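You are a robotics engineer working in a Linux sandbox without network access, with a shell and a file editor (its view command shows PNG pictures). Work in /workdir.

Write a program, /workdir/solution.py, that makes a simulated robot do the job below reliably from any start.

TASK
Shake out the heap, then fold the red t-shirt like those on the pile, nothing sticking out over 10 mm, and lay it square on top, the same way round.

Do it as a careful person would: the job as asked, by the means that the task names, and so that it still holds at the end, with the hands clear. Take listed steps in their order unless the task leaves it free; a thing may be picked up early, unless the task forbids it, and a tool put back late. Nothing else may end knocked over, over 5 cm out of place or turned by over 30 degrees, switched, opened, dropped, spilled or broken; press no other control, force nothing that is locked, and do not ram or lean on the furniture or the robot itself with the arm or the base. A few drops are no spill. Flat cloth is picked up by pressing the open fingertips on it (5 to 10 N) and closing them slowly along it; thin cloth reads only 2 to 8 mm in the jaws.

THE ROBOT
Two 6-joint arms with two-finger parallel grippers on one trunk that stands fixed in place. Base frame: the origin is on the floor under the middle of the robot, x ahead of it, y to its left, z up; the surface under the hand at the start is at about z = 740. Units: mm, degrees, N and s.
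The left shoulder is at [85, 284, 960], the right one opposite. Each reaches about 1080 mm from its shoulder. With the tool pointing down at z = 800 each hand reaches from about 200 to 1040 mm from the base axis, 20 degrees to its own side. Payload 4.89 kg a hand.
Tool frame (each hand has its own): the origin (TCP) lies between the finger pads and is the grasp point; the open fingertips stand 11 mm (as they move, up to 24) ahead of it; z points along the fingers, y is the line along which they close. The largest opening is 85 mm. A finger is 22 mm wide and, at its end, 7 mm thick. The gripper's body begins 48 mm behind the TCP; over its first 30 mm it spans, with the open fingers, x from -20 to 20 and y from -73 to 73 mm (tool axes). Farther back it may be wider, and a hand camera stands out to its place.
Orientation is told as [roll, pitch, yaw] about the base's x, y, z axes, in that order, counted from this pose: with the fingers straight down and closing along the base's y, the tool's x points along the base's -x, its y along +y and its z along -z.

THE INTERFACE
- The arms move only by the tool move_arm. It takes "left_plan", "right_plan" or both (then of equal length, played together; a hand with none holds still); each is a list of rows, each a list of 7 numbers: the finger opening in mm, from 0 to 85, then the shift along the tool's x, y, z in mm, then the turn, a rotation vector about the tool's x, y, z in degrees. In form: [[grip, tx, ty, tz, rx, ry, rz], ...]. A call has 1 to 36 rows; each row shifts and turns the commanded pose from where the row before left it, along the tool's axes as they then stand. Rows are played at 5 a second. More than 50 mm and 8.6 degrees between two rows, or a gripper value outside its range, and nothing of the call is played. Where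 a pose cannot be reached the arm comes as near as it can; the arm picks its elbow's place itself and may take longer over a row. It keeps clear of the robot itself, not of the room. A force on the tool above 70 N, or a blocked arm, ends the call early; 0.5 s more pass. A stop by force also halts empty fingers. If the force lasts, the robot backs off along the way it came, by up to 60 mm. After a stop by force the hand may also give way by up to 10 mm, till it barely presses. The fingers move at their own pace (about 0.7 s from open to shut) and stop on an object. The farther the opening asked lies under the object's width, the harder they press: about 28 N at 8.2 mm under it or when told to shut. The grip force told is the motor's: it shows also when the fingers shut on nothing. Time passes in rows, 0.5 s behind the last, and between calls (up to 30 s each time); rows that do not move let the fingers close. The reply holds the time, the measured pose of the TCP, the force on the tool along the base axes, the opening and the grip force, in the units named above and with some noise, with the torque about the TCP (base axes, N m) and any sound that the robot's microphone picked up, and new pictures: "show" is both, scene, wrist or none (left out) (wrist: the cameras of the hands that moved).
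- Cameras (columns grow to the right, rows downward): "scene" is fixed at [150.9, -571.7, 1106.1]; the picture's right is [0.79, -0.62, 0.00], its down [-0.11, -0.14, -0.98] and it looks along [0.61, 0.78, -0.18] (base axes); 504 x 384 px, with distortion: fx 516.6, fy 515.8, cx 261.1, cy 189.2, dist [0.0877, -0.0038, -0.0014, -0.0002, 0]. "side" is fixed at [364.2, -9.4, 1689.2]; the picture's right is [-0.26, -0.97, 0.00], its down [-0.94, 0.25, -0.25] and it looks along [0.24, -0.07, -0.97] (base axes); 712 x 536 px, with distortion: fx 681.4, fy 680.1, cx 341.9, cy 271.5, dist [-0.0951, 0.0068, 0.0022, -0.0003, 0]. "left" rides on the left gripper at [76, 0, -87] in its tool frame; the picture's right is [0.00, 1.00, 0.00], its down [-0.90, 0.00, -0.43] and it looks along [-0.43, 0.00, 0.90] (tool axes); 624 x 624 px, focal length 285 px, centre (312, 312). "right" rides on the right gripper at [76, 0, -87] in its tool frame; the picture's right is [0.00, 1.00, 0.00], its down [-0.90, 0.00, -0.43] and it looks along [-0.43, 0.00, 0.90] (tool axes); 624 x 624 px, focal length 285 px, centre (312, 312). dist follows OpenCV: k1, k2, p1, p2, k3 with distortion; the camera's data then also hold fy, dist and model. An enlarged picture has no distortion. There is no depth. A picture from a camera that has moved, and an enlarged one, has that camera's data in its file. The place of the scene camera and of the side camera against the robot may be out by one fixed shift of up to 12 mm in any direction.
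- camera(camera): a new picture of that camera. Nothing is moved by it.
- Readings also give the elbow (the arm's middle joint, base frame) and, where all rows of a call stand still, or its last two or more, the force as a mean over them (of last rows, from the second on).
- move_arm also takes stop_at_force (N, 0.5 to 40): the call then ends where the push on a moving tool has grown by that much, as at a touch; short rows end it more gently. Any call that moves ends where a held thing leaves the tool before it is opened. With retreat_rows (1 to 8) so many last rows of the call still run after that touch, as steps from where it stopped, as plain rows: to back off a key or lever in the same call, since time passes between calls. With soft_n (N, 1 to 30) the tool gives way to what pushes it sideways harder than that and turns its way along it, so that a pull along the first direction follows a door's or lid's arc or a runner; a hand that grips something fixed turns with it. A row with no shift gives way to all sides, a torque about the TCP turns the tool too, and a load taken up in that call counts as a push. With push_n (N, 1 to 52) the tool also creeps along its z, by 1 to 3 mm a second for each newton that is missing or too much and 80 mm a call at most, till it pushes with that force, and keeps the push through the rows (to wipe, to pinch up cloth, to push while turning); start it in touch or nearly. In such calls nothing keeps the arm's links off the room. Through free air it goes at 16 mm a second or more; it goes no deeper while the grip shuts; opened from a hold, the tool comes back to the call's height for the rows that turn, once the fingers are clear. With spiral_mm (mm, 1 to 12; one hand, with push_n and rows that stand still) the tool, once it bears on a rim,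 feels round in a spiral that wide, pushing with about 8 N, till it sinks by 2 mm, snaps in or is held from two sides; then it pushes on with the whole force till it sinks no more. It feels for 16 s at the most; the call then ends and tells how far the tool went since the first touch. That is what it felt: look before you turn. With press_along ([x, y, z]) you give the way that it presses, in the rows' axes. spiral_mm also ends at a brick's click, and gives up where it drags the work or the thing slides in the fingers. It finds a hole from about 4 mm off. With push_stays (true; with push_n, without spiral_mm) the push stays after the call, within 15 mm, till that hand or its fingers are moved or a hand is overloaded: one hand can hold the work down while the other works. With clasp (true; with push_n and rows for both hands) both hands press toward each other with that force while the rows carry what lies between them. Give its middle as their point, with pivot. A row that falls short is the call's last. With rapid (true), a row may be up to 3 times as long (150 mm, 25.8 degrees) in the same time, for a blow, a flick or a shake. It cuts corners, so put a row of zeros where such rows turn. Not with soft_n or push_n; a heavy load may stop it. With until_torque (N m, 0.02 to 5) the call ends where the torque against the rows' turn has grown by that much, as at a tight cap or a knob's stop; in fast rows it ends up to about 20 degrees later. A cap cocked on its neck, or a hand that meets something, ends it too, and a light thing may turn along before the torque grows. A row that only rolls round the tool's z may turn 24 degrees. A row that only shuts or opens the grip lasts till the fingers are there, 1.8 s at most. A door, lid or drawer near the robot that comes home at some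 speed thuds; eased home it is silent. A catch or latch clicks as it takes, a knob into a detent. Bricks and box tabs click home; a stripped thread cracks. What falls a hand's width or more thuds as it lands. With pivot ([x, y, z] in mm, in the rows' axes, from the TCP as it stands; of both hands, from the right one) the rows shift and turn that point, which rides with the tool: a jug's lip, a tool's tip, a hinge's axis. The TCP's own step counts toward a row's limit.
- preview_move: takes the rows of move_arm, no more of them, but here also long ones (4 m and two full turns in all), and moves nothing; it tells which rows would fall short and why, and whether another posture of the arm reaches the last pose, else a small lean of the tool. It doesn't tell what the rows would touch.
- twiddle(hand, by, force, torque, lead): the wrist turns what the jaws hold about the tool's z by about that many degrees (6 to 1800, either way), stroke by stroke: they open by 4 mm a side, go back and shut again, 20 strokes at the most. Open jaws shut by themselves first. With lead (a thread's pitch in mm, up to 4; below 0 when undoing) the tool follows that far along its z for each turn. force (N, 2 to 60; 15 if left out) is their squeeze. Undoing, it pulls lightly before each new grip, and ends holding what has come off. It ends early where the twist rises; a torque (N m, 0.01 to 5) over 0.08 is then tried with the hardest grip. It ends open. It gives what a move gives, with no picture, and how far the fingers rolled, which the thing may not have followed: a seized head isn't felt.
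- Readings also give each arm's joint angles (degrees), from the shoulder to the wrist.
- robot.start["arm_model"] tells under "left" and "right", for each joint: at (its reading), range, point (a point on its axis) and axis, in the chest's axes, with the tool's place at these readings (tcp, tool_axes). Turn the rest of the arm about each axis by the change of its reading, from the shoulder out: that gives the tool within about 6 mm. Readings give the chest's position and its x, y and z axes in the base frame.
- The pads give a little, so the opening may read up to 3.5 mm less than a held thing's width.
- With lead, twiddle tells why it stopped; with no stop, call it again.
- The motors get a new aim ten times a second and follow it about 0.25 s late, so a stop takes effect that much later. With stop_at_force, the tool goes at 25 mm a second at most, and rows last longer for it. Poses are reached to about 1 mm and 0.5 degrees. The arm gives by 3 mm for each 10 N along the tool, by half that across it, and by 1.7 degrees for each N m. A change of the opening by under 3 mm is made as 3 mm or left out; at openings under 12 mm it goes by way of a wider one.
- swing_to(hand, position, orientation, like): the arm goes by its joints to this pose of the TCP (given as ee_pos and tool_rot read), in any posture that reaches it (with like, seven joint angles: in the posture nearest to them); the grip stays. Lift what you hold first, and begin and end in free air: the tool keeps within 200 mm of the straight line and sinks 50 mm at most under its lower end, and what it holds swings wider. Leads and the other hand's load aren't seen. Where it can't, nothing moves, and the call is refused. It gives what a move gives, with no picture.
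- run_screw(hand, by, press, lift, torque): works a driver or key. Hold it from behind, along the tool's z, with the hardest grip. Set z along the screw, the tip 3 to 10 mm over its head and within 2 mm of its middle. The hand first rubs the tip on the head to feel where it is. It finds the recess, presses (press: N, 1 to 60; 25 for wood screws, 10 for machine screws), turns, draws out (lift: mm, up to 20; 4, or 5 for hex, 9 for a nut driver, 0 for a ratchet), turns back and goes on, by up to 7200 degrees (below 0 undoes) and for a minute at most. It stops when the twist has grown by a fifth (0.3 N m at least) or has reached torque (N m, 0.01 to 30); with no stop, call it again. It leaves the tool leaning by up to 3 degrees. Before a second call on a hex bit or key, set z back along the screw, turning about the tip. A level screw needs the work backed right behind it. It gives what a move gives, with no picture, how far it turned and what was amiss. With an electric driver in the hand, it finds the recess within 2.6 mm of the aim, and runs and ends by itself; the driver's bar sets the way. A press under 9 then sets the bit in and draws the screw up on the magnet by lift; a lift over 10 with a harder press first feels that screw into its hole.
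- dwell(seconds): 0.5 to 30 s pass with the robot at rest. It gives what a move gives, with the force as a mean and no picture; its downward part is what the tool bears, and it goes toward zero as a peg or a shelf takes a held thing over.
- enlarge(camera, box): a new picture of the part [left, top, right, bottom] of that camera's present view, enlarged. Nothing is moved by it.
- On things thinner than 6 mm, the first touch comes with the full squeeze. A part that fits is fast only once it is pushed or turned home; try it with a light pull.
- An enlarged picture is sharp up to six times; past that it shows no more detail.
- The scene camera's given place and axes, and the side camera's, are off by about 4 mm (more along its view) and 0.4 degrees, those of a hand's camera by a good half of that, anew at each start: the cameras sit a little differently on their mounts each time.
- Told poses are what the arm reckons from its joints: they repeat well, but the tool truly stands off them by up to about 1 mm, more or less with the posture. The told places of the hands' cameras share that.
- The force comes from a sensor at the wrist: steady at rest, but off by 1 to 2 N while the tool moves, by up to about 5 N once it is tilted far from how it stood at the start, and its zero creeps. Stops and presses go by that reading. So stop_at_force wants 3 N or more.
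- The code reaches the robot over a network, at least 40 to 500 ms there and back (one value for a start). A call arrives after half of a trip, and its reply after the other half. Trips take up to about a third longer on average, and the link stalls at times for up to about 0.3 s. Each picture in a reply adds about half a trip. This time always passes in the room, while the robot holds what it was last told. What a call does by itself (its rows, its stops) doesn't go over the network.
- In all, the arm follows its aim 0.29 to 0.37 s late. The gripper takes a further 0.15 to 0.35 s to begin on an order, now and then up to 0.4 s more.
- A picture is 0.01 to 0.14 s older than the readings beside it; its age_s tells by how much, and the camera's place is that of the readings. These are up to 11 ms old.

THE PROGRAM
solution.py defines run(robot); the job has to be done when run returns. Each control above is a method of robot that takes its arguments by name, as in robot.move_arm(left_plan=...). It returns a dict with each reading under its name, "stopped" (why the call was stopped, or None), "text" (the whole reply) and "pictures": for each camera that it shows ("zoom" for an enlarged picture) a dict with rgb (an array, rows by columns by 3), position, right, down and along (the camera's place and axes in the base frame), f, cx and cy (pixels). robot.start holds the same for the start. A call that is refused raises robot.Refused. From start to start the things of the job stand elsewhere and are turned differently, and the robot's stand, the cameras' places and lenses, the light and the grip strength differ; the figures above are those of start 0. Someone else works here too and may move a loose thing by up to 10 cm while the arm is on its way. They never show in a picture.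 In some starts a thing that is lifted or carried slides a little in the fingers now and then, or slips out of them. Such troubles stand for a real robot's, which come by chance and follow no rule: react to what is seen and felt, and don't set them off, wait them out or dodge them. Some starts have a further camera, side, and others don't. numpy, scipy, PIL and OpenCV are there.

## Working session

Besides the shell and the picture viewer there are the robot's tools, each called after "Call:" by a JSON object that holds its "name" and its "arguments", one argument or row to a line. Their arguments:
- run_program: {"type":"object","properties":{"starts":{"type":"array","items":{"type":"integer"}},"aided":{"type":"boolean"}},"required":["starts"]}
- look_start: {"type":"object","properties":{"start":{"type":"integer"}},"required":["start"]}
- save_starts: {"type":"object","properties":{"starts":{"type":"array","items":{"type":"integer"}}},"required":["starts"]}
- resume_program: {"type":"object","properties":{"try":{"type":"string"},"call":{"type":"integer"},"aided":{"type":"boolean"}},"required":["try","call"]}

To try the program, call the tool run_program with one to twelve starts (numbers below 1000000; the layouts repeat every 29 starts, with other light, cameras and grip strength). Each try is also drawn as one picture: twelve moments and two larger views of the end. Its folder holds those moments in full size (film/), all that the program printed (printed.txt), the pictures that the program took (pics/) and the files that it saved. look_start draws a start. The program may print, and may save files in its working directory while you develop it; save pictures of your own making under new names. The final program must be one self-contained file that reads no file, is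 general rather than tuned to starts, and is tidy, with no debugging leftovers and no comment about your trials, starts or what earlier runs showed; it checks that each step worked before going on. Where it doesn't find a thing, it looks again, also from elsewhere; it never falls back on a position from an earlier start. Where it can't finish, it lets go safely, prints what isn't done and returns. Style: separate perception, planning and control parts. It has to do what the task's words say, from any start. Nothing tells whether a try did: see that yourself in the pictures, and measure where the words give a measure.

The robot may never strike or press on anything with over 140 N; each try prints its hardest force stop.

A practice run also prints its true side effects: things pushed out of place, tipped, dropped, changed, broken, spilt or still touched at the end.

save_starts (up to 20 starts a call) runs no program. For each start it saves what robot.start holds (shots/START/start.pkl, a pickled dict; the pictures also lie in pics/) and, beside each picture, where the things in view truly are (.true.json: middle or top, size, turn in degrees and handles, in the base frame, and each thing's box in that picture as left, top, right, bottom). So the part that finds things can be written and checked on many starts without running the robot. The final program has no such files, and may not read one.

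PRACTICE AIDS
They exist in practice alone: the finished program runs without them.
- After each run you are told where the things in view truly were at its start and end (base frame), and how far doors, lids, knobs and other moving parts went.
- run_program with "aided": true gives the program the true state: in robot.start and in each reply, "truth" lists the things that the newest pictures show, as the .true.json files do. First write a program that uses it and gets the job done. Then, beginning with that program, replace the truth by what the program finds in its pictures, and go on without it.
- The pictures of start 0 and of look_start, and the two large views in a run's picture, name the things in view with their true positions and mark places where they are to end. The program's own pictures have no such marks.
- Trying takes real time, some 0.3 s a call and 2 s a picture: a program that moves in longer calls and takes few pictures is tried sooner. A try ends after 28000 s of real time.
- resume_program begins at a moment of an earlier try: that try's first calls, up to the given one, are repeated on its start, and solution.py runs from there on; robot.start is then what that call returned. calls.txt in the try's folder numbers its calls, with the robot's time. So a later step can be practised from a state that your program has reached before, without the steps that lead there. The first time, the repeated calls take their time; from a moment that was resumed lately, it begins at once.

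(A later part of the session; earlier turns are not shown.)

```bash
cd /workdir && cat src/a_geometry.py src/b_perception.py
```

```text
"""Shake out a crumpled t-shirt, fold it like those on the pile and lay it on top.

The shirt is shaken and spread until it lies flat on its face.  Its sides are folded in and its
hem is folded up.  Both hands then lift the packet by its crease and draw it onto the pile, which
turns it face up.  The hand cameras check every step; a step that went wrong is done again or the
shirt is shaken out anew.

Parts: geometry, arm model, perception, planning, control, task.  Units: mm, degrees, N.
"""
import itertools
from contextlib import suppress
from dataclasses import dataclass, replace

import cv2
import numpy as np
from scipy import ndimage
from scipy.spatial import cKDTree
from scipy.spatial.transform import Rotation

# ======================================================================================
# Geometry
# ======================================================================================

HANDS = ("left", "right")
SIDE = {"left": 1, "right": -1}
UP = np.array([0.0, 0.0, 1.0])
TABLE = 740.0


def toward(angle):
    return np.array([np.cos(np.radians(angle)), np.sin(np.radians(angle))])


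def heading(vector):
    return float(np.degrees(np.arctan2(vector[1], vector[0])))


def length(vector):
    return float(np.linalg.norm(vector))


def unit(vector):
    return np.asarray(vector, float) / max(length(vector), 1e-9)


def wrap(angle, period=360.0):
    return (angle + period / 2) % period - period / 2


def at(xy, z):
    return np.array([xy[0], xy[1], z], float)


def other(hand):
    return HANDS[1 - HANDS.index(hand)]


@dataclass(frozen=True)
class Frame:
    """Axes on the table: u along the angle, v to the left of it."""
    origin: np.ndarray
    angle: float

    @property
    def u(self):
        return toward(self.angle)

    @property
    def v(self):
        return toward(self.angle + 90)

    def world(self, points):
        return self.origin + np.asarray(points, float) @ np.array([self.u, self.v])

    def local(self, points):
        return (np.asarray(points, float) - self.origin) @ np.array([self.u, self.v]).T


def trace(polygon, spacing, smooth=1.0):
    """Evenly spaced points round a polygon, anticlockwise, and their outward normals."""
    polygon = np.asarray(polygon, float)
    if cv2.contourArea(polygon.astype("f4"), True) < 0:
        polygon = polygon[::-1]
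    closed = np.vstack([polygon, polygon[:1]])
    run = np.r_[0, np.cumsum(np.linalg.norm(np.diff(closed, axis=0), axis=1))]
    marks = np.linspace(0, run[-1], max(8, int(run[-1] / spacing)), endpoint=False)
    points = np.stack([np.interp(marks, run, closed[:, k]) for k in (0, 1)], axis=1)
    tangents = ndimage.gaussian_filter1d(points, smooth, axis=0, order=1, mode="wrap")
    tangents /= np.maximum(np.linalg.norm(tangents, axis=1, keepdims=True), 1e-9)
    return points, np.stack([tangents[:, 1], -tangents[:, 0]], axis=1)


def mirrored(half):
    return np.array(list(half) + [(u, -v) for u, v in reversed(half) if v], float)


# The cut of the t-shirt: u runs from the tips of the collar to the hem, v across.
COLLAR, SHOULDER, SLEEVE, HEM = (0, 46), (22, 88), (104, 232), (388, 145)
PATTERN = mirrored([(11, 0), (8, 27), COLLAR, (12, 66), (36, 121), (46, 142), (80, 198), SLEEVE,
                    (177, 184), (166, 147), HEM])


def on_side(landmark, side):
    return np.array([landmark[0], side * landmark[1]], float)


# ======================================================================================
# Arm model
# ======================================================================================

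POINTING_DOWN = np.diag([-1.0, 1.0, -1.0])
FINGERTIP = 24.0
ARM_BASE = {hand: np.array([60.0, 420.0 * SIDE[hand], 960.0]) for hand in HANDS}
UPPER_ARM, FOREARM, WRIST_OFFSET, WRIST_LINK, TOOL_LENGTH = 425.0, 392.0, 134.0, 100.0, 266.0


@dataclass(frozen=True)
class Pose:
    """A hand: place of its shut fingertips, turn about the vertical, lean of the wrist, opening.

    At yaw 0 the fingers close along y.  The lean is a level vector, in degrees, toward the wrist.
    A swift pose is gone to in a single beat.
    """
    tip: np.ndarray
    yaw: float = 0.0
    lean: np.ndarray = (0.0, 0.0)
    grip: float = 0.0
    swift: bool = False

    def axes(self):
        tilt = cv2.Rodrigues(np.radians([-self.lean[1], self.lean[0], 0.0]))[0]
        turn = cv2.Rodrigues(np.radians([0.0, 0.0, self.yaw]))[0]
        return tilt @ turn @ POINTING_DOWN

    def tcp(self):
        return self.tip - FINGERTIP * self.axes()[:, 2]

    def but(self, **changes):
        return replace(self, **changes)

    def shifted(self, shift):
        return replace(self, tip=self.tip + shift)

    def blend(self, goal, part):
        def mix(a, b):
            return np.asarray(a, float) * (1 - part) + np.asarray(b, float) * part
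        return goal.but(tip=mix(self.tip, goal.tip), yaw=float(mix(self.yaw, goal.yaw)),
                        lean=mix(self.lean, goal.lean))


def arm_heading(hand, wrist):
    ray = wrist[:2] - ARM_BASE[hand][:2]
    return heading(ray) + SIDE[hand] * np.degrees(np.arcsin(min(1.0, WRIST_OFFSET / length(ray))))


class Posture:
    """The elbow-up posture of one arm at a pose, and what it has to spare."""

    def __init__(self, hand, pose):
        axes, base, tip = pose.axes(), ARM_BASE[hand], pose.tip
        along = axes[:, 2]
        wrist = tip - TOOL_LENGTH * along
        bearing = arm_heading(hand, wrist)
        ahead, left = at(toward(bearing), 0), at(toward(bearing + 90), 0)
        link = unit([along[1] * left[2] - along[2] * left[1], along[2] * left[0] - along[0] * left[2],
                     along[0] * left[1] - along[1] * left[0]])
        joint = wrist - WRIST_LINK * link
        out, up = (joint - base) @ ahead, joint[2] - base[2]
        span = np.hypot(out, up)
        cosine = (UPPER_ARM ** 2 + span ** 2 - FOREARM ** 2) / (2 * UPPER_ARM * span)
        rise = np.arctan2(up, out) + np.arccos(np.clip(cosine, -1, 1))
        elbow = base + UPPER_ARM * (np.cos(rise) * ahead + np.sin(rise) * UP)
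        forearm_end, inboard = joint + 127 * SIDE[hand] * left, -138 * SIDE[hand] * left
        knuckles = (22 + pose.grip / 3) * axes[:, 1]
        self.reach = UPPER_ARM + FOREARM - span
        self.from_trunk = min(length((wrist - base)[:2]) - 280, wrist[0] - 130, tip[0] - 215)
        self.twist = 175 - abs(pose.yaw - bearing)
        self.links = [(tip - 10 * along, tip - 72 * along, 16),
                      (tip - 85 * along - knuckles, tip - 85 * along + knuckles, 20),
                      (tip - 110 * along, wrist - 20 * along, 42),
                      (tip + axes @ [76, 0, -111], tip + axes @ [40, 0, -134], 28),
                      (wrist, joint - 15 * link, 42), (joint, forearm_end, 42), (forearm_end, elbow, 42)]
        self.upper_arm = [(elbow, elbow + inboard, 100), (elbow + inboard, base + inboard, 100)]
        self.above_table = min(min(a[2], b[2]) - radius for a, b, radius in self.links[1:]) - TABLE

    def balls(self, whole=False):
        """Centres and radii of balls that fill the arm from the elbow on, or the whole of it."""
        links, parts = self.links + whole * self.upper_arm, np.linspace(0, 1, 9)[:, None]
        return (np.vstack([a + parts * (b - a) for a, b, _ in links]),
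                np.repeat([radius for _, _, radius in links], len(parts)))

    def gap(self, neighbour):
        (p, r), (q, s) = self.balls(whole=True), neighbour.balls(whole=True)
        return float((np.linalg.norm(p[:, None] - q[None], axis=2) - r[:, None] - s[None]).min())


def within_reach(hand, pose, level_fingers=False, spare=12.0):
    """The same fingertip place, leaning just enough more for the arm to get there.

    With level_fingers the hand leans about the line of its jaws if that will do.
    """
    def slack(candidate):
        posture = Posture(hand, candidate)
        return min(posture.reach, posture.from_trunk) - spare

    if slack(pose) >= 0:
        return pose
    home = unit(ARM_BASE[hand][:2] - pose.tip[:2]) * (1 if Posture(hand, pose).reach < spare else -1)
    lean = np.asarray(pose.lean, float)
    goals = [58 * home, 80 * home]
    if level_fingers:
        across = toward(pose.yaw)
        goals.insert(0, lean + across * (42 * np.sign(across @ home) - lean @ across))
    for goal in goals:
        limit = pose.but(lean=goal)
        if slack(limit) >= 0:
            low, high = 0.0, 1.0
            for _ in range(7):
                middle = (low + high) / 2
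                low, high = (low, middle) if slack(pose.blend(limit, middle)) >= 0 else (middle, high)
            return pose.blend(limit, high)
    return limit


# ======================================================================================
# Perception
# ======================================================================================

class Grid:
    """Cells over the table; rows run along x, columns along y."""

    def __init__(self, low, high, step):
        self.low, self.step = np.asarray(low, float), step
        axes = [np.arange(a, b, step) for a, b in zip(low, high)]
        self.xy = np.stack(np.meshgrid(*axes, indexing="ij"), axis=-1)

    def sample(self, values, points, outside=0.0):
        cells = (np.asarray(points, float) - self.low) / self.step
        return ndimage.map_coordinates(values.astype("f4"), np.moveaxis(cells, -1, 0), order=1, cval=outside)

    def border(self, mask):
        contours = cv2.findContours(mask.astype("u1"), cv2.RETR_EXTERNAL, cv2.CHAIN_APPROX_NONE)[0]
        return self.low + self.step * max(contours, key=cv2.contourArea)[:, 0, ::-1]

    def fill(self, polygon):
        mask = np.zeros(self.xy.shape[:2], "u1")
        cells = (np.asarray(polygon) - self.low) / self.step
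        return cv2.fillPoly(mask, [np.round(cells[:, ::-1]).astype("i4")], 1) > 0

    def depth(self, mask):
        """Distance to the edge of a mask: positive inside, negative outside."""
        inside = cv2.distanceTransform(mask.astype("u1"), cv2.DIST_L2, 5)
        outside = cv2.distanceTransform((~mask).astype("u1"), cv2.DIST_L2, 5)
        return self.step * np.clip(np.where(mask, inside - 0.5, 0.5 - outside), -1000, 1000)


WORKSPACE = Grid((160, -800), (1320, 760), 4.0)


class Photo:
    """A hand camera's picture, balanced so that the table is white."""

    def __init__(self, picture, neighbour=None, jaws_open=True):
        self.place = np.asarray(picture["position"], float)
        self.axes = np.array([picture[key] for key in ("right", "down", "along")], float)
        self.focal, self.centre = picture["f"], np.array([picture["cx"], picture["cy"]], float)
        self.rgb = np.asarray(picture["rgb"], "f4")
        self.clear = np.zeros(self.rgb.shape[:2], "u1")
        self.clear[2:336, 2:-2] = self.clear[336:410, 2:135] = self.clear[336:410, 489:-2] = 1
        self.clear[336:470, 230:395] = jaws_open
        if neighbour is not None:
            self.clear[self.hidden_by(*neighbour.balls())] = 0
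        self.rgb = self.rgb / self.table_colour()

    def hidden_by(self, centres, radii):
        rows, columns = self.clear.shape
        pixels = np.stack(np.meshgrid(np.arange(2, columns, 4), np.arange(2, rows, 4)), axis=-1)
        rays = np.dstack([(pixels - self.centre) / self.focal, np.ones(pixels.shape[:2])]) @ self.axes
        rays /= np.linalg.norm(rays, axis=-1, keepdims=True)
        tangents = np.sqrt(np.maximum(np.sum((centres - self.place) ** 2, axis=1) - (radii + 10) ** 2, 0))
        hidden = (rays @ (centres - self.place).T > tangents).any(axis=-1)
        return cv2.resize(hidden.astype("u1"), (columns, rows), interpolation=cv2.INTER_NEAREST) > 0

    def project(self, points):
        local = (points - self.place) @ self.axes.T
        return self.centre + self.focal * local[..., :2] / np.maximum(local[..., 2:], 1.0), local[..., 2]

    def slant(self, points, z):
        """The tangent of the angle from the vertical under which the camera sees these places."""
        return np.linalg.norm(points - self.place[:2], axis=-1) / (self.place[2] - z)

    def rectify(self, grid, z):
        """The picture as if seen straight from above at height z, and where it is unhidden."""
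        pixels = self.project(np.dstack([grid.xy, np.full(grid.xy.shape[:2], z)]))[0]
        pixels = np.clip(pixels, -10, 2000).astype("f4")
        return (cv2.remap(self.rgb, pixels, None, cv2.INTER_LINEAR, borderMode=cv2.BORDER_REPLICATE) + 0.01,
                cv2.remap(self.clear, pixels, None, cv2.INTER_NEAREST) > 0)

    def table_colour(self):
        colours = self.rgb[::3, ::3][self.clear[::3, ::3] > 0]
        pale = colours[colours.min(axis=1) > 0.72 * colours.max(axis=1)]
        if len(pale) < 200:
            return np.full(3, 200.0, "f4")
        brightness = pale.sum(axis=1)
        return np.median(pale[brightness >= np.median(brightness)], axis=0)


def is_red(rgb):
    red, green, blue = np.moveaxis(rgb, -1, 0)
    return (green < 0.76 * red) & (blue > 0.68 * green) & (blue < 0.8 * red) & (red > 0.2)


def blobs(mask, least):
    """The connected parts of a mask that have at least so many cells."""
    count, labels, stats, _ = cv2.connectedComponentsWithStats(mask.astype("u1"))
    return [labels == k for k in range(1, count) if stats[k, cv2.CC_STAT_AREA] >= least]


def opened(mask, size):
    disc = cv2.getStructuringElement(cv2.MORPH_ELLIPSE, (size, size))
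    return cv2.morphologyEx(mask.astype("u1"), cv2.MORPH_OPEN, disc) > 0


def grown(mask, size):
    return cv2.dilate(mask.astype("u1"), cv2.getStructuringElement(cv2.MORPH_ELLIPSE, (size, size))) > 0


def spot_shirt(photos):
    """The rough middle of the biggest bright red cloth in any of the photos, or None."""
    best, most = None, 0
    for photo in photos:
        rgb, seen = photo.rectify(WORKSPACE, TABLE + 10)
        for blob in blobs(opened(is_red(rgb) & seen, 3), 300):
            red, green, blue = np.median(rgb[blob], axis=0)
            if green < 0.63 * red and blue > 0.8 * green and red > 0.6 and blob.sum() > most:
                points = WORKSPACE.xy[blob]
                best, most = (points.min(axis=0) + points.max(axis=0)) / 2, blob.sum()
    return best


class Cloth:
    """The shirt seen from above: outline, print, and whether all of it was in view.

    Each edge is taken mostly from the camera that looks straightest down on it.
    """

    def __init__(self, photos, middle, z):
        self.z, self.photos = z, photos
        self.grid = grid = Grid(middle - 380, middle + 380, 1.0)
        views = [photo.rectify(grid, z) for photo in photos]
        masks = [opened(is_red(rgb) & seen, 5) for rgb, seen in views]
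        near = np.linalg.norm(grid.xy - middle, axis=-1) < 150
        body = max(blobs(np.any(masks, axis=0), 1), key=lambda blob: (blob & near).sum())
        sights = [np.clip(grid.depth(seen) / 15, 0, 1) for _, seen in views]
        weights = [sight * (np.exp(-(photo.slant(grid.xy, z) / 0.4) ** 2) + 0.01) for sight, photo in zip(sights, photos)]
        depths = [np.clip(grid.depth(ndimage.binary_fill_holes(mask & body) | ~seen & body), -25, 25)
< truncated lines 357-444 >
...21), side), 35) for side in (1, -1))
        if self.cloth.area > 72000:
            return self.agreement((10, 0), 85) > 0.78 and shoulders > 0.95
        return self.agreement((10, 0), 85, tolerance=9) > 0.88 and shoulders > 1.45

    def lies_flat(self):
        """Whether the body is spread out smooth; the sleeves may be turned in."""
        parts = [((HEM[0], 0), 110, 0.8), ((10, 0), 85, 0.75)]
        parts += [(on_side(place, side), 70, 0.6) for side in (1, -1) for place in (HEM, (260, HEM[1]))]
        parts += [(on_side(SHOULDER, side), 30, 0.6) for side in (1, -1)]
        return all(self.agreement(place, radius) >= least for place, radius, least in parts)


def find_hem(fit):
    """The corners of the hem, if the fit of the shirt's lower end shows it lying bare; else None."""
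    cloth, flanks = fit.cloth, [fit.agreement(on_side((320, HEM[1]), side), 45) for side in (1, -1)]
    if np.mean(fit.misfit < 16) < 0.9 or min(flanks) < 0.8:
        return None
    corners = []
    for side in (1, -1):
        expected = fit.frame.world(on_side(HEM, side))
        near = cloth.outline[np.linalg.norm(cloth.outline - expected, axis=1) < 45]
        if not len(near):
            return None
        corners.append(near[np.argmax(near @ (fit.frame.u + side * fit.frame.v))])
    return corners


def find_collar(cloth, angle):
    """A frame between the tips of the collar, u along the shirt at about this angle; None if they don't show."""
    turn = Frame(np.zeros(2), square_up(cloth.outline, cloth.normals, angle)[0].angle)
    local = turn.local(cloth.outline)

    def tip(v):
        near = local[np.abs(local[:, 1] - v) < 22]
        if not len(near):
            return np.array([np.inf, v])
        return np.average(near, axis=0, weights=np.exp((near[:, 0].min() - near[:, 0]) / 1.5))

    first = tip(local[local[:, 0].argmin(), 1])
    second = min((tip(first[1] + 2 * COLLAR[1] * side) for side in (1, -1)), key=lambda point: point[0])
    return Frame(turn.world((first + second) / 2), turn.angle) if second[0] - first[0] < 16 else None


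@dataclass(frozen=True)
class Pile:
    """The top shirt of the pile: a frame at its middle with u toward the collar, its size, top and hue."""
    frame: Frame
    length: float
    width: float
    top: float
    hue: float

    def corners(self):
        return self.frame.world(np.array([self.length, self.width]) / 2 * [(1, 1), (-1, 1), (-1, -1), (1, -1)])

    def distance(self, points):
        """How far these places lie outside the pile."""
        beyond = np.abs(self.frame.local(points)) - np.array([self.length, self.width]) / 2
        return np.linalg.norm(np.maximum(beyond, 0), axis=-1)

    def shows_beside(self, packet):
        """Whether a broad piece of the top shirt lies bare beside the packet on it."""
        grid = packet.cloth.grid
        away = (np.abs(packet.frame.local(grid.xy)) - (packet.length / 2, packet.width / 2)).max(axis=-1) > 22
        views = [photo.rectify(grid, self.top) for photo in packet.cloth.photos]
        bare = np.all([hue_mask(rgb, self.hue) & seen for rgb, seen in views], axis=0)
        return opened(bare & away & (self.distance(grid.xy) < 110), 5).sum() > 250


class Packet:
    """The folded shirt: a frame at its middle with u toward the collar, and its size."""

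    def __init__(self, cloth, angle):
        self.cloth = cloth
        self.frame, (self.length, self.width) = square_up(cloth.outline, cloth.normals, angle)
        self.outline = self.frame.local(cloth.outline)

    def sticking_out(self):
        """How far anything stands out from the three folded edges."""
        u, v = self.outline.T
        worst = 0.0
        for out, along, size in ((v, u, self.length), (-v, u, self.length), (-u, v, self.width)):
            edge = [out[np.abs(along - place) < 3].max() for place in np.linspace(-0.36, 0.36, 15) * size]
            worst = max(worst, out.max() - np.median(edge))
        return worst

    def collar_lead(self):
        """How far the collar stands ahead of the corners beside it, where the hem would show."""
        u, v = self.outline.T
        return u[np.abs(v) < 60].max() - u[np.abs(v) > 68].max(initial=-self.length)

    def faults(self, pile):
        """What keeps it from being folded like the shirts on the pile."""
        checks = {
            "it isn't as long as those on the pile": -12 < self.length - pile.length < 26,
            "it isn't as wide as those on the pile": -14 < self.width - pile.width < 24,
            "it isn't square": self.cloth.area > 0.85 * self.length * self.width,
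            "something sticks out at a side": self.sticking_out() < 10,
            "the hem sticks out beyond the shoulders": self.collar_lead() > -4,
        }
        return [fault for fault, fine in checks.items() if not fine]

    def misplacings(self, pile):
        """What keeps it from lying on the pile as the others do."""
        local = pile.frame.local(self.cloth.outline)
        half = np.array([pile.length, pile.width]) / 2
        edges = np.r_[local.max(axis=0) - half, local.min(axis=0) + half]
        checks = {
            "its front doesn't lie on top": self.cloth.print is not None,
            "it lies askew": abs(wrap(self.frame.angle - pile.frame.angle)) < 7,
            "it lies off the pile's edges": np.abs(edges).max() < 25 and not pile.shows_beside(self),
        }
        return [fault for fault, fine in checks.items() if not fine]


def hue_mask(rgb, hue):
    hsv = cv2.cvtColor(rgb, cv2.COLOR_RGB2HSV)
    return (np.abs(wrap(hsv[..., 0] - hue)) < 11) & (hsv[..., 1] > 0.33) & (hsv[..., 2] > 0.25)


def spot_pile(photos):
    """Middle and hue of a one-coloured, squarish patch of a folded shirt's size on bare table."""
    best, most = None, 0.0
    for photo in photos:
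        rgb, seen = photo.rectify(WORKSPACE, TABLE + 28)
        bare = rgb.min(axis=-1) > 0.8 * rgb.max(axis=-1)
        for hue in range(30, 340, 6):
            for blob in blobs(opened(hue_mask(rgb, hue) & seen, 3), 1200):
                middle, sides, _ = cv2.minAreaRect(WORKSPACE.border(blob).astype("f4"))
                ring = grown(blob, 15) & ~grown(blob, 7)
                filled = blob.sum() * WORKSPACE.step ** 2 / (sides[0] * sides[1])
                if min(sides) > 140 and max(sides) < 250 and filled > 0.8 and seen[grown(blob, 5)].all():
                    score = filled * (bare & seen)[ring].mean()
                    if score > max(most, 0.35):
                        colour = np.median(rgb[blob], axis=0).reshape(1, 1, 3)
                        best, most = (np.array(middle), cv2.cvtColor(colour, cv2.COLOR_RGB2HSV)[0, 0, 0]), score
    return best


def square_up(outline, normals, angle):
    """The angle near the given one that makes most of an outline parallel to the axes."""
    for _ in range(4):
        off = wrap(np.degrees(np.arctan2(normals[:, 1], normals[:, 0])) - angle, 90)
        angle += np.average(off, weights=np.exp(-(off / 12) ** 2) + 1e-6)
    local = Frame(np.zeros(2), angle).local(outline)
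    low, high = local.min(axis=0), local.max(axis=0)
    return Frame(Frame(np.zeros(2), angle).world((low + high) / 2), angle), high - low


def find_pile(photos):
    """Measure the pile in photos from two places; None if it isn't wholly seen in two."""
    spotted = spot_pile(photos)
    if spotted is None:
        return None
    middle, hue = spotted
    grid = Grid(middle - 190, middle + 190, 1.5)

    def silhouette(photo, z):
        rgb, seen = photo.rectify(grid, z)
        parts = blobs(opened(hue_mask(rgb, hue), 5), 8000)
        mask = ndimage.binary_fill_holes(max(parts, key=np.sum)) if parts else None
        return (mask, rgb) if parts and seen[grown(mask, 7)].all() else None

    photos = [photo for photo in photos if silhouette(photo, TABLE + 28)]
    if len(photos) < 2:
        return None
    heights = TABLE + np.array([16.0, 40.0])
    centres = np.array([[grid.xy[(silhouette(photo, z) or silhouette(photo, TABLE + 28))[0]].mean(axis=0)
                         for photo in photos] for z in heights])
    centres -= centres.mean(axis=1, keepdims=True)
    drift = centres[1] - centres[0]
    level = heights[0] - (heights[1] - heights[0]) * np.sum(centres[0] * drift) / (np.sum(drift ** 2) + 1e-6)
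    level = float(np.clip(level, TABLE + 10, TABLE + 70))
    views = [view for view in (silhouette(photo, level) for photo in photos) if view]
    if not views:
        return None
    mask = np.mean([grid.depth(mask) for mask, _ in views], axis=0) > 0
    outline, normals = trace(grid.border(mask), 2.0, 4.0)
    shade = np.log(np.mean([rgb.sum(axis=-1) for _, rgb in views], axis=0))
    start = cv2.minAreaRect(outline.astype("f4"))[2]
    frame, size = max((square_up(outline, normals, start + turn) for turn in (0, 90, 180, 270)),
                      key=lambda box: collar_evidence(grid, mask, shade, *box))
    return Pile(Frame(frame.origin, wrap(frame.angle)), size[0], size[1], level + 12, hue)


def collar_evidence(grid, mask, shade, frame, size):
    """How much the +u end of a folded shirt looks like its collar: a dark rib and sloping shoulders."""
    end = size[0] / 2
    sweep = np.radians(np.linspace(-65, 65, 15))

    def arc(depth):
        return grid.sample(shade, frame.world(np.stack([end - depth * np.cos(sweep), 0.95 * depth * np.sin(sweep)], 1)))

    rib = max(np.mean(arc(depth + 16) - arc(depth)) for depth in range(46, 66, 3))
    depth = grid.depth(mask)
    tips = grid.sample(depth, frame.world([(end, -46), (end, 46)])).mean()
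    between = grid.sample(depth, frame.world([(end, -70), (end, 0), (end, 70)])).mean()
    return 50 * rib + tips - between


def bare_table(photos, start):
    """The cells of the workspace that any photo shows as bare table round a place."""
    free = np.zeros(WORKSPACE.xy.shape[:2], bool)
    distance = np.linalg.norm(WORKSPACE.xy - start, axis=-1)
    for photo in photos:
        rgb, seen = photo.rectify(WORKSPACE, TABLE)
        smooth = cv2.GaussianBlur(np.log(rgb), (0, 0), 0.8)
        slope = np.hypot(cv2.Sobel(smooth, -1, 1, 0), cv2.Sobel(smooth, -1, 0, 1)).max(axis=-1) / 8
        tint = np.abs(smooth - smooth.mean(axis=-1, keepdims=True)).max(axis=-1)
        plain = opened(seen & (tint < 0.055) & (slope < 0.022) & (smooth.mean(axis=-1) > -0.6), 7)
        for blob in blobs(plain, 1200):
            if distance[blob].min() < 260:
                free |= grown(blob, 3)
    return free


def under_shirt(photos, shirt):
    """The cells of the workspace that the shirt at a place hides or shades in any photo."""
    hidden = np.zeros(WORKSPACE.xy.shape[:2], bool)
    distance = np.linalg.norm(WORKSPACE.xy - shirt, axis=-1)
    for photo in photos:
        rgb, seen = photo.rectify(WORKSPACE, TABLE)
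        for blob in blobs(is_red(rgb) & seen, 200):
            if distance[blob].min() < 80:
                hidden |= grown(ndimage.binary_fill_holes(blob), 13)
    return hidden


def occupied(photos):
    """The cells of the workspace where every photo shows something that is neither table nor shirt."""
    votes = []
    for photo in photos:
        rgb, seen = photo.rectify(WORKSPACE, TABLE)
        strange = (rgb.min(axis=-1) < 0.7 * rgb.max(axis=-1)) | (rgb.max(axis=-1) < 0.35)
        votes.append(seen & strange & ~grown(is_red(rgb), 7))
    return opened(np.all(votes, axis=0), 3)


class Room:
    """How far each place on the table is from other things and from the table's edges.

    The cameras tell no heights.  So whatever stands far back, other than the pile, is taken to
    rise steeply, like a stand or a card that leans back.
    """
    FAR_BACK, TALL, STEEPNESS = 420.0, 275.0, 3.0

    def __init__(self, free, pile):
        self.free = free = ~np.any([np.zeros_like(free)] + blobs(~free, 16), axis=0)
        self.front = np.percentile(WORKSPACE.xy[free][:, 0], 0.3)
        behind_front = WORKSPACE.xy[..., 0] - self.front
        self.table = WORKSPACE.depth(free)
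        self.air = WORKSPACE.depth(free | (behind_front < 16))
        self.low = WORKSPACE.depth(free | (behind_front < self.FAR_BACK)
                                   | (np.linalg.norm(WORKSPACE.xy - pile, axis=-1) < 200))

    def updated(self, photos, shirt, pile):
        return Room((self.free | bare_table(photos, shirt)) & ~occupied(photos), pile)

    def on_table(self, points):
        return WORKSPACE.sample(self.table, np.atleast_2d(points), -100.0)

    def over_table(self, points):
        return WORKSPACE.sample(self.air, np.maximum(points, WORKSPACE.low), -100.0)

    def from_tall(self, points):
        return WORKSPACE.sample(self.low, np.maximum(points, WORKSPACE.low))

    def gap(self, posture):
        """How far an arm keeps from the tall things."""
        centres, radii = posture.balls()
        heights = centres[:, 2] - TABLE
        before = self.front + self.FAR_BACK + heights / self.STEEPNESS - centres[:, 0]
        return float((np.max([self.from_tall(centres[:, :2]), heights - self.TALL, before], axis=0) - radii).min())

    def roomiest(self):
        """The middle of a wide free stretch that both hands reach."""
        worth = np.minimum(self.table, 200) - 0.4 * np.linalg.norm(WORKSPACE.xy - (580, 0), axis=-1)
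        return WORKSPACE.xy[np.unravel_index(worth.argmax(), worth.shape)]


def find_cuffs(cloth):
    """Frames at the ends of sleeves that stick out of the shirt, u outward, the clearest first."""
    shape = np.array([(-14, -43), (-8, -43), (-2, -42)] + [(0, v) for v in range(-38, 39, 4)]
                     + [(-2, 42), (-8, 43), (-14, 43)], float)
    steps = np.r_[0, np.cumsum(np.linalg.norm(np.diff(shape, axis=0), axis=1))]
    outline, found = cloth.outline, []
    model = (shape - shape.mean(axis=0)) @ [1, 1j]
    for index, scale in itertools.product(range(len(outline)), (0.92, 1.0, 1.06)):
        points = outline[np.round(index + scale * (steps - steps[-1] / 2) / 2).astype(int) % len(outline)]
        seen = (points - points.mean(axis=0)) @ [1, 1j]
        turn = np.vdot(model, seen)
        error = np.abs(seen - scale * model * turn / abs(turn))
        found.append((np.mean(error ** 4) ** 0.25, Frame(outline[index], np.degrees(np.angle(turn)))))
    cuffs = []
    for error, frame in sorted(found, key=lambda item: item[0]):
        if error < 2.9 and all(length(frame.origin - cuff.origin) > 60 for cuff in cuffs):
            cuffs.append(frame)
    return cuffs


def has_moved(cloth, photo, point):
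    """Whether a close view of a place shows the shirt's edge elsewhere than it was."""
    grid = Grid(point - 45, point + 45, 1.5)
    rgb, seen = photo.rectify(grid, cloth.z)
    depth = cloth.grid.sample(cloth.grid.depth(cloth.mask), grid.xy, -50.0)
    red = opened(is_red(rgb), 3)
    bare = ~ndimage.binary_fill_holes(red)
    return np.sum(seen & (red & (depth < -11) | bare & (depth > 11))) * grid.step ** 2 > 300
```

```bash
cd /workdir && sed -n 128,228p src/b_perception.py
```

```text
        views = [photo.rectify(grid, z) for photo in photos]
        masks = [opened(is_red(rgb) & seen, 5) for rgb, seen in views]
        near = np.linalg.norm(grid.xy - middle, axis=-1) < 150
        body = max(blobs(np.any(masks, axis=0), 1), key=lambda blob: (blob & near).sum())
        sights = [np.clip(grid.depth(seen) / 15, 0, 1) for _, seen in views]
        weights = [sight * (np.exp(-(photo.slant(grid.xy, z) / 0.4) ** 2) + 0.01) for sight, photo in zip(sights, photos)]
        depths = [np.clip(grid.depth(ndimage.binary_fill_holes(mask & body) | ~seen & body), -25, 25)
                  for mask, (_, seen) in zip(masks, views)]
        depth = np.sum(np.multiply(weights, depths), axis=0) / (np.sum(weights, axis=0) + 1e-6)
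        self.mask = ndimage.binary_fill_holes(max(blobs(ndimage.gaussian_filter(depth, 1.5) > 0.01, 1), key=np.sum))
        self.outline, self.normals = trace(grid.border(self.mask), 2.0, 2.5)
        self.outline = self.outline + 0.5 * self.normals
        self.points = grid.xy[::3, ::3][self.mask[::3, ::3]]
        self.area = float(self.mask.sum())
        self.middle = (self.outline.min(axis=0) + self.outline.max(axis=0)) / 2
        self.whole = bool(grid.sample(np.sum(sights, axis=0), self.outline + 5 * self.normals).min() > 0.5)
        pale = np.any([seen & (rgb[..., 1] > 0.7) & ~is_red(rgb) for rgb, seen in views], axis=0)
        pale = opened(pale & (grid.depth(self.mask) > 5), 5)
        self.print = grid.xy[pale].mean(axis=0) if pale.sum() > 250 else None

    def farthest(self, direction):
        return self.outline[np.argmax(self.outline @ direction)]

    def edge_along(self, point, outward):
        """Where a ray from a point of the shirt leaves it."""
        ray = point + np.arange(0, 300.0)[:, None] * outward
        inside = np.nonzero(self.grid.sample(self.mask, ray) > 0.5)[0]
        if not len(inside):
            return np.array(point, float)
        gaps = np.nonzero(np.diff(inside) > 3)[0]
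        return ray[inside[gaps[0]] if len(gaps) else inside[-1]]

    def half_width(self, frame, u, side):
        """How far the edge lies to one side of the frame's u axis."""
        return side * frame.local(self.edge_along(frame.world((u, 0)), side * frame.v))[1]

    def end(self, frame, v):
        """How far along the frame's u axis the shirt reaches at some v, seen from the hem's half."""
        return frame.local(self.edge_along(frame.world((300, v)), frame.u))[0]


class Fit:
    """The pattern, from some u on, laid over a shirt so that as much of both outlines as possible agrees."""

    def __init__(self, cloth, beyond=-np.inf):
        points, normals = trace(PATTERN, 5.0)
        self.cloth, self.points, self.normals = cloth, points[points[:, 0] > beyond], normals[points[:, 0] > beyond]
        self.tree = cKDTree(np.hstack([cloth.outline, 18 * cloth.normals]))
        self.frame = max((self.refine(frame) for frame in self.guesses()), key=self.score)
        self.misfit = self.distances(self.frame)[0]

    def guesses(self):
        points, normals = self.cloth.outline[::3], self.cloth.normals[::3]
        low, cell, found = self.cloth.middle - 400, 8.0, []
        for angle in range(0, 360, 5):
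            turn = Frame(np.zeros(2), angle)
            mine, theirs = np.nonzero(normals @ turn.world(self.normals).T > 0.95)
            cells = np.clip((points[mine] - turn.world(self.points)[theirs] - low) / cell, 0, 99).astype(int)
            votes = np.bincount(cells[:, 0] * 100 + cells[:, 1], minlength=10000).reshape(100, 100)
            votes = cv2.GaussianBlur(votes.astype("f4"), (0, 0), 0.9)
            peak = np.unravel_index(votes.argmax(), votes.shape)
            found.append((votes.max(), Frame(low + cell * (np.array(peak) + 0.5), angle)))
        return [frame for _, frame in sorted(found, key=lambda item: -item[0])[:24]]

    def distances(self, frame):
        normals = Frame(np.zeros(2), frame.angle).world(self.normals)
        return self.tree.query(np.hstack([frame.world(self.points), 18 * normals]))

    def refine(self, frame):
        for scale in (20, 16, 12, 10, 10, 10, 10):
            distance, nearest = self.distances(frame)
            weight = 1 / (1 + (distance / scale) ** 2) ** 2
            points, normals = frame.world(self.points), self.cloth.normals[nearest]
            pivot = points.mean(axis=0)
            arms = (points - pivot) / 200
            rows = np.column_stack([normals, arms[:, 0] * normals[:, 1] - arms[:, 1] * normals[:, 0]])
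            errors = np.sum((self.cloth.outline[nearest] - points) * normals, axis=1)
            step = np.linalg.solve((rows.T * weight) @ rows + 0.2 * np.eye(3), (rows.T * weight) @ errors)
            turn = np.degrees(step[2] / 200)
            frame = Frame(Frame(pivot + step[:2], turn).world(frame.origin - pivot), wrap(frame.angle + turn))
        return frame

    def score(self, frame):
        agreeing = 5.0 * np.exp(-(self.distances(frame)[0] / 14) ** 2).sum()
        covered = grown(self.cloth.grid.fill(frame.world(PATTERN))[::3, ::3], 11)
        return agreeing - 9 * (self.cloth.mask[::3, ::3] & ~covered).sum() / 100

    def agreement(self, landmark, radius=60.0, tolerance=16.0):
        """The share of the pattern's edge round a landmark that the shirt's edge follows."""
        near = np.linalg.norm(self.points - landmark, axis=1) < radius
        return float(np.mean(self.misfit[near] < tolerance))

    def shows_yoke(self):
        """Whether the collar and the shoulders lie spread out; a wide open shirt needs less proof."""
        shoulders = sum(self.agreement(on_side((36, 121), side), 35) for side in (1, -1))
        if self.cloth.area > 72000:
            return self.agreement((10, 0), 85) > 0.78 and shoulders > 0.95
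        return self.agreement((10, 0), 85, tolerance=9) > 0.88 and shoulders > 1.45

    def lies_flat(self):
        """Whether the body is spread out smooth; the sleeves may be turned in."""
```

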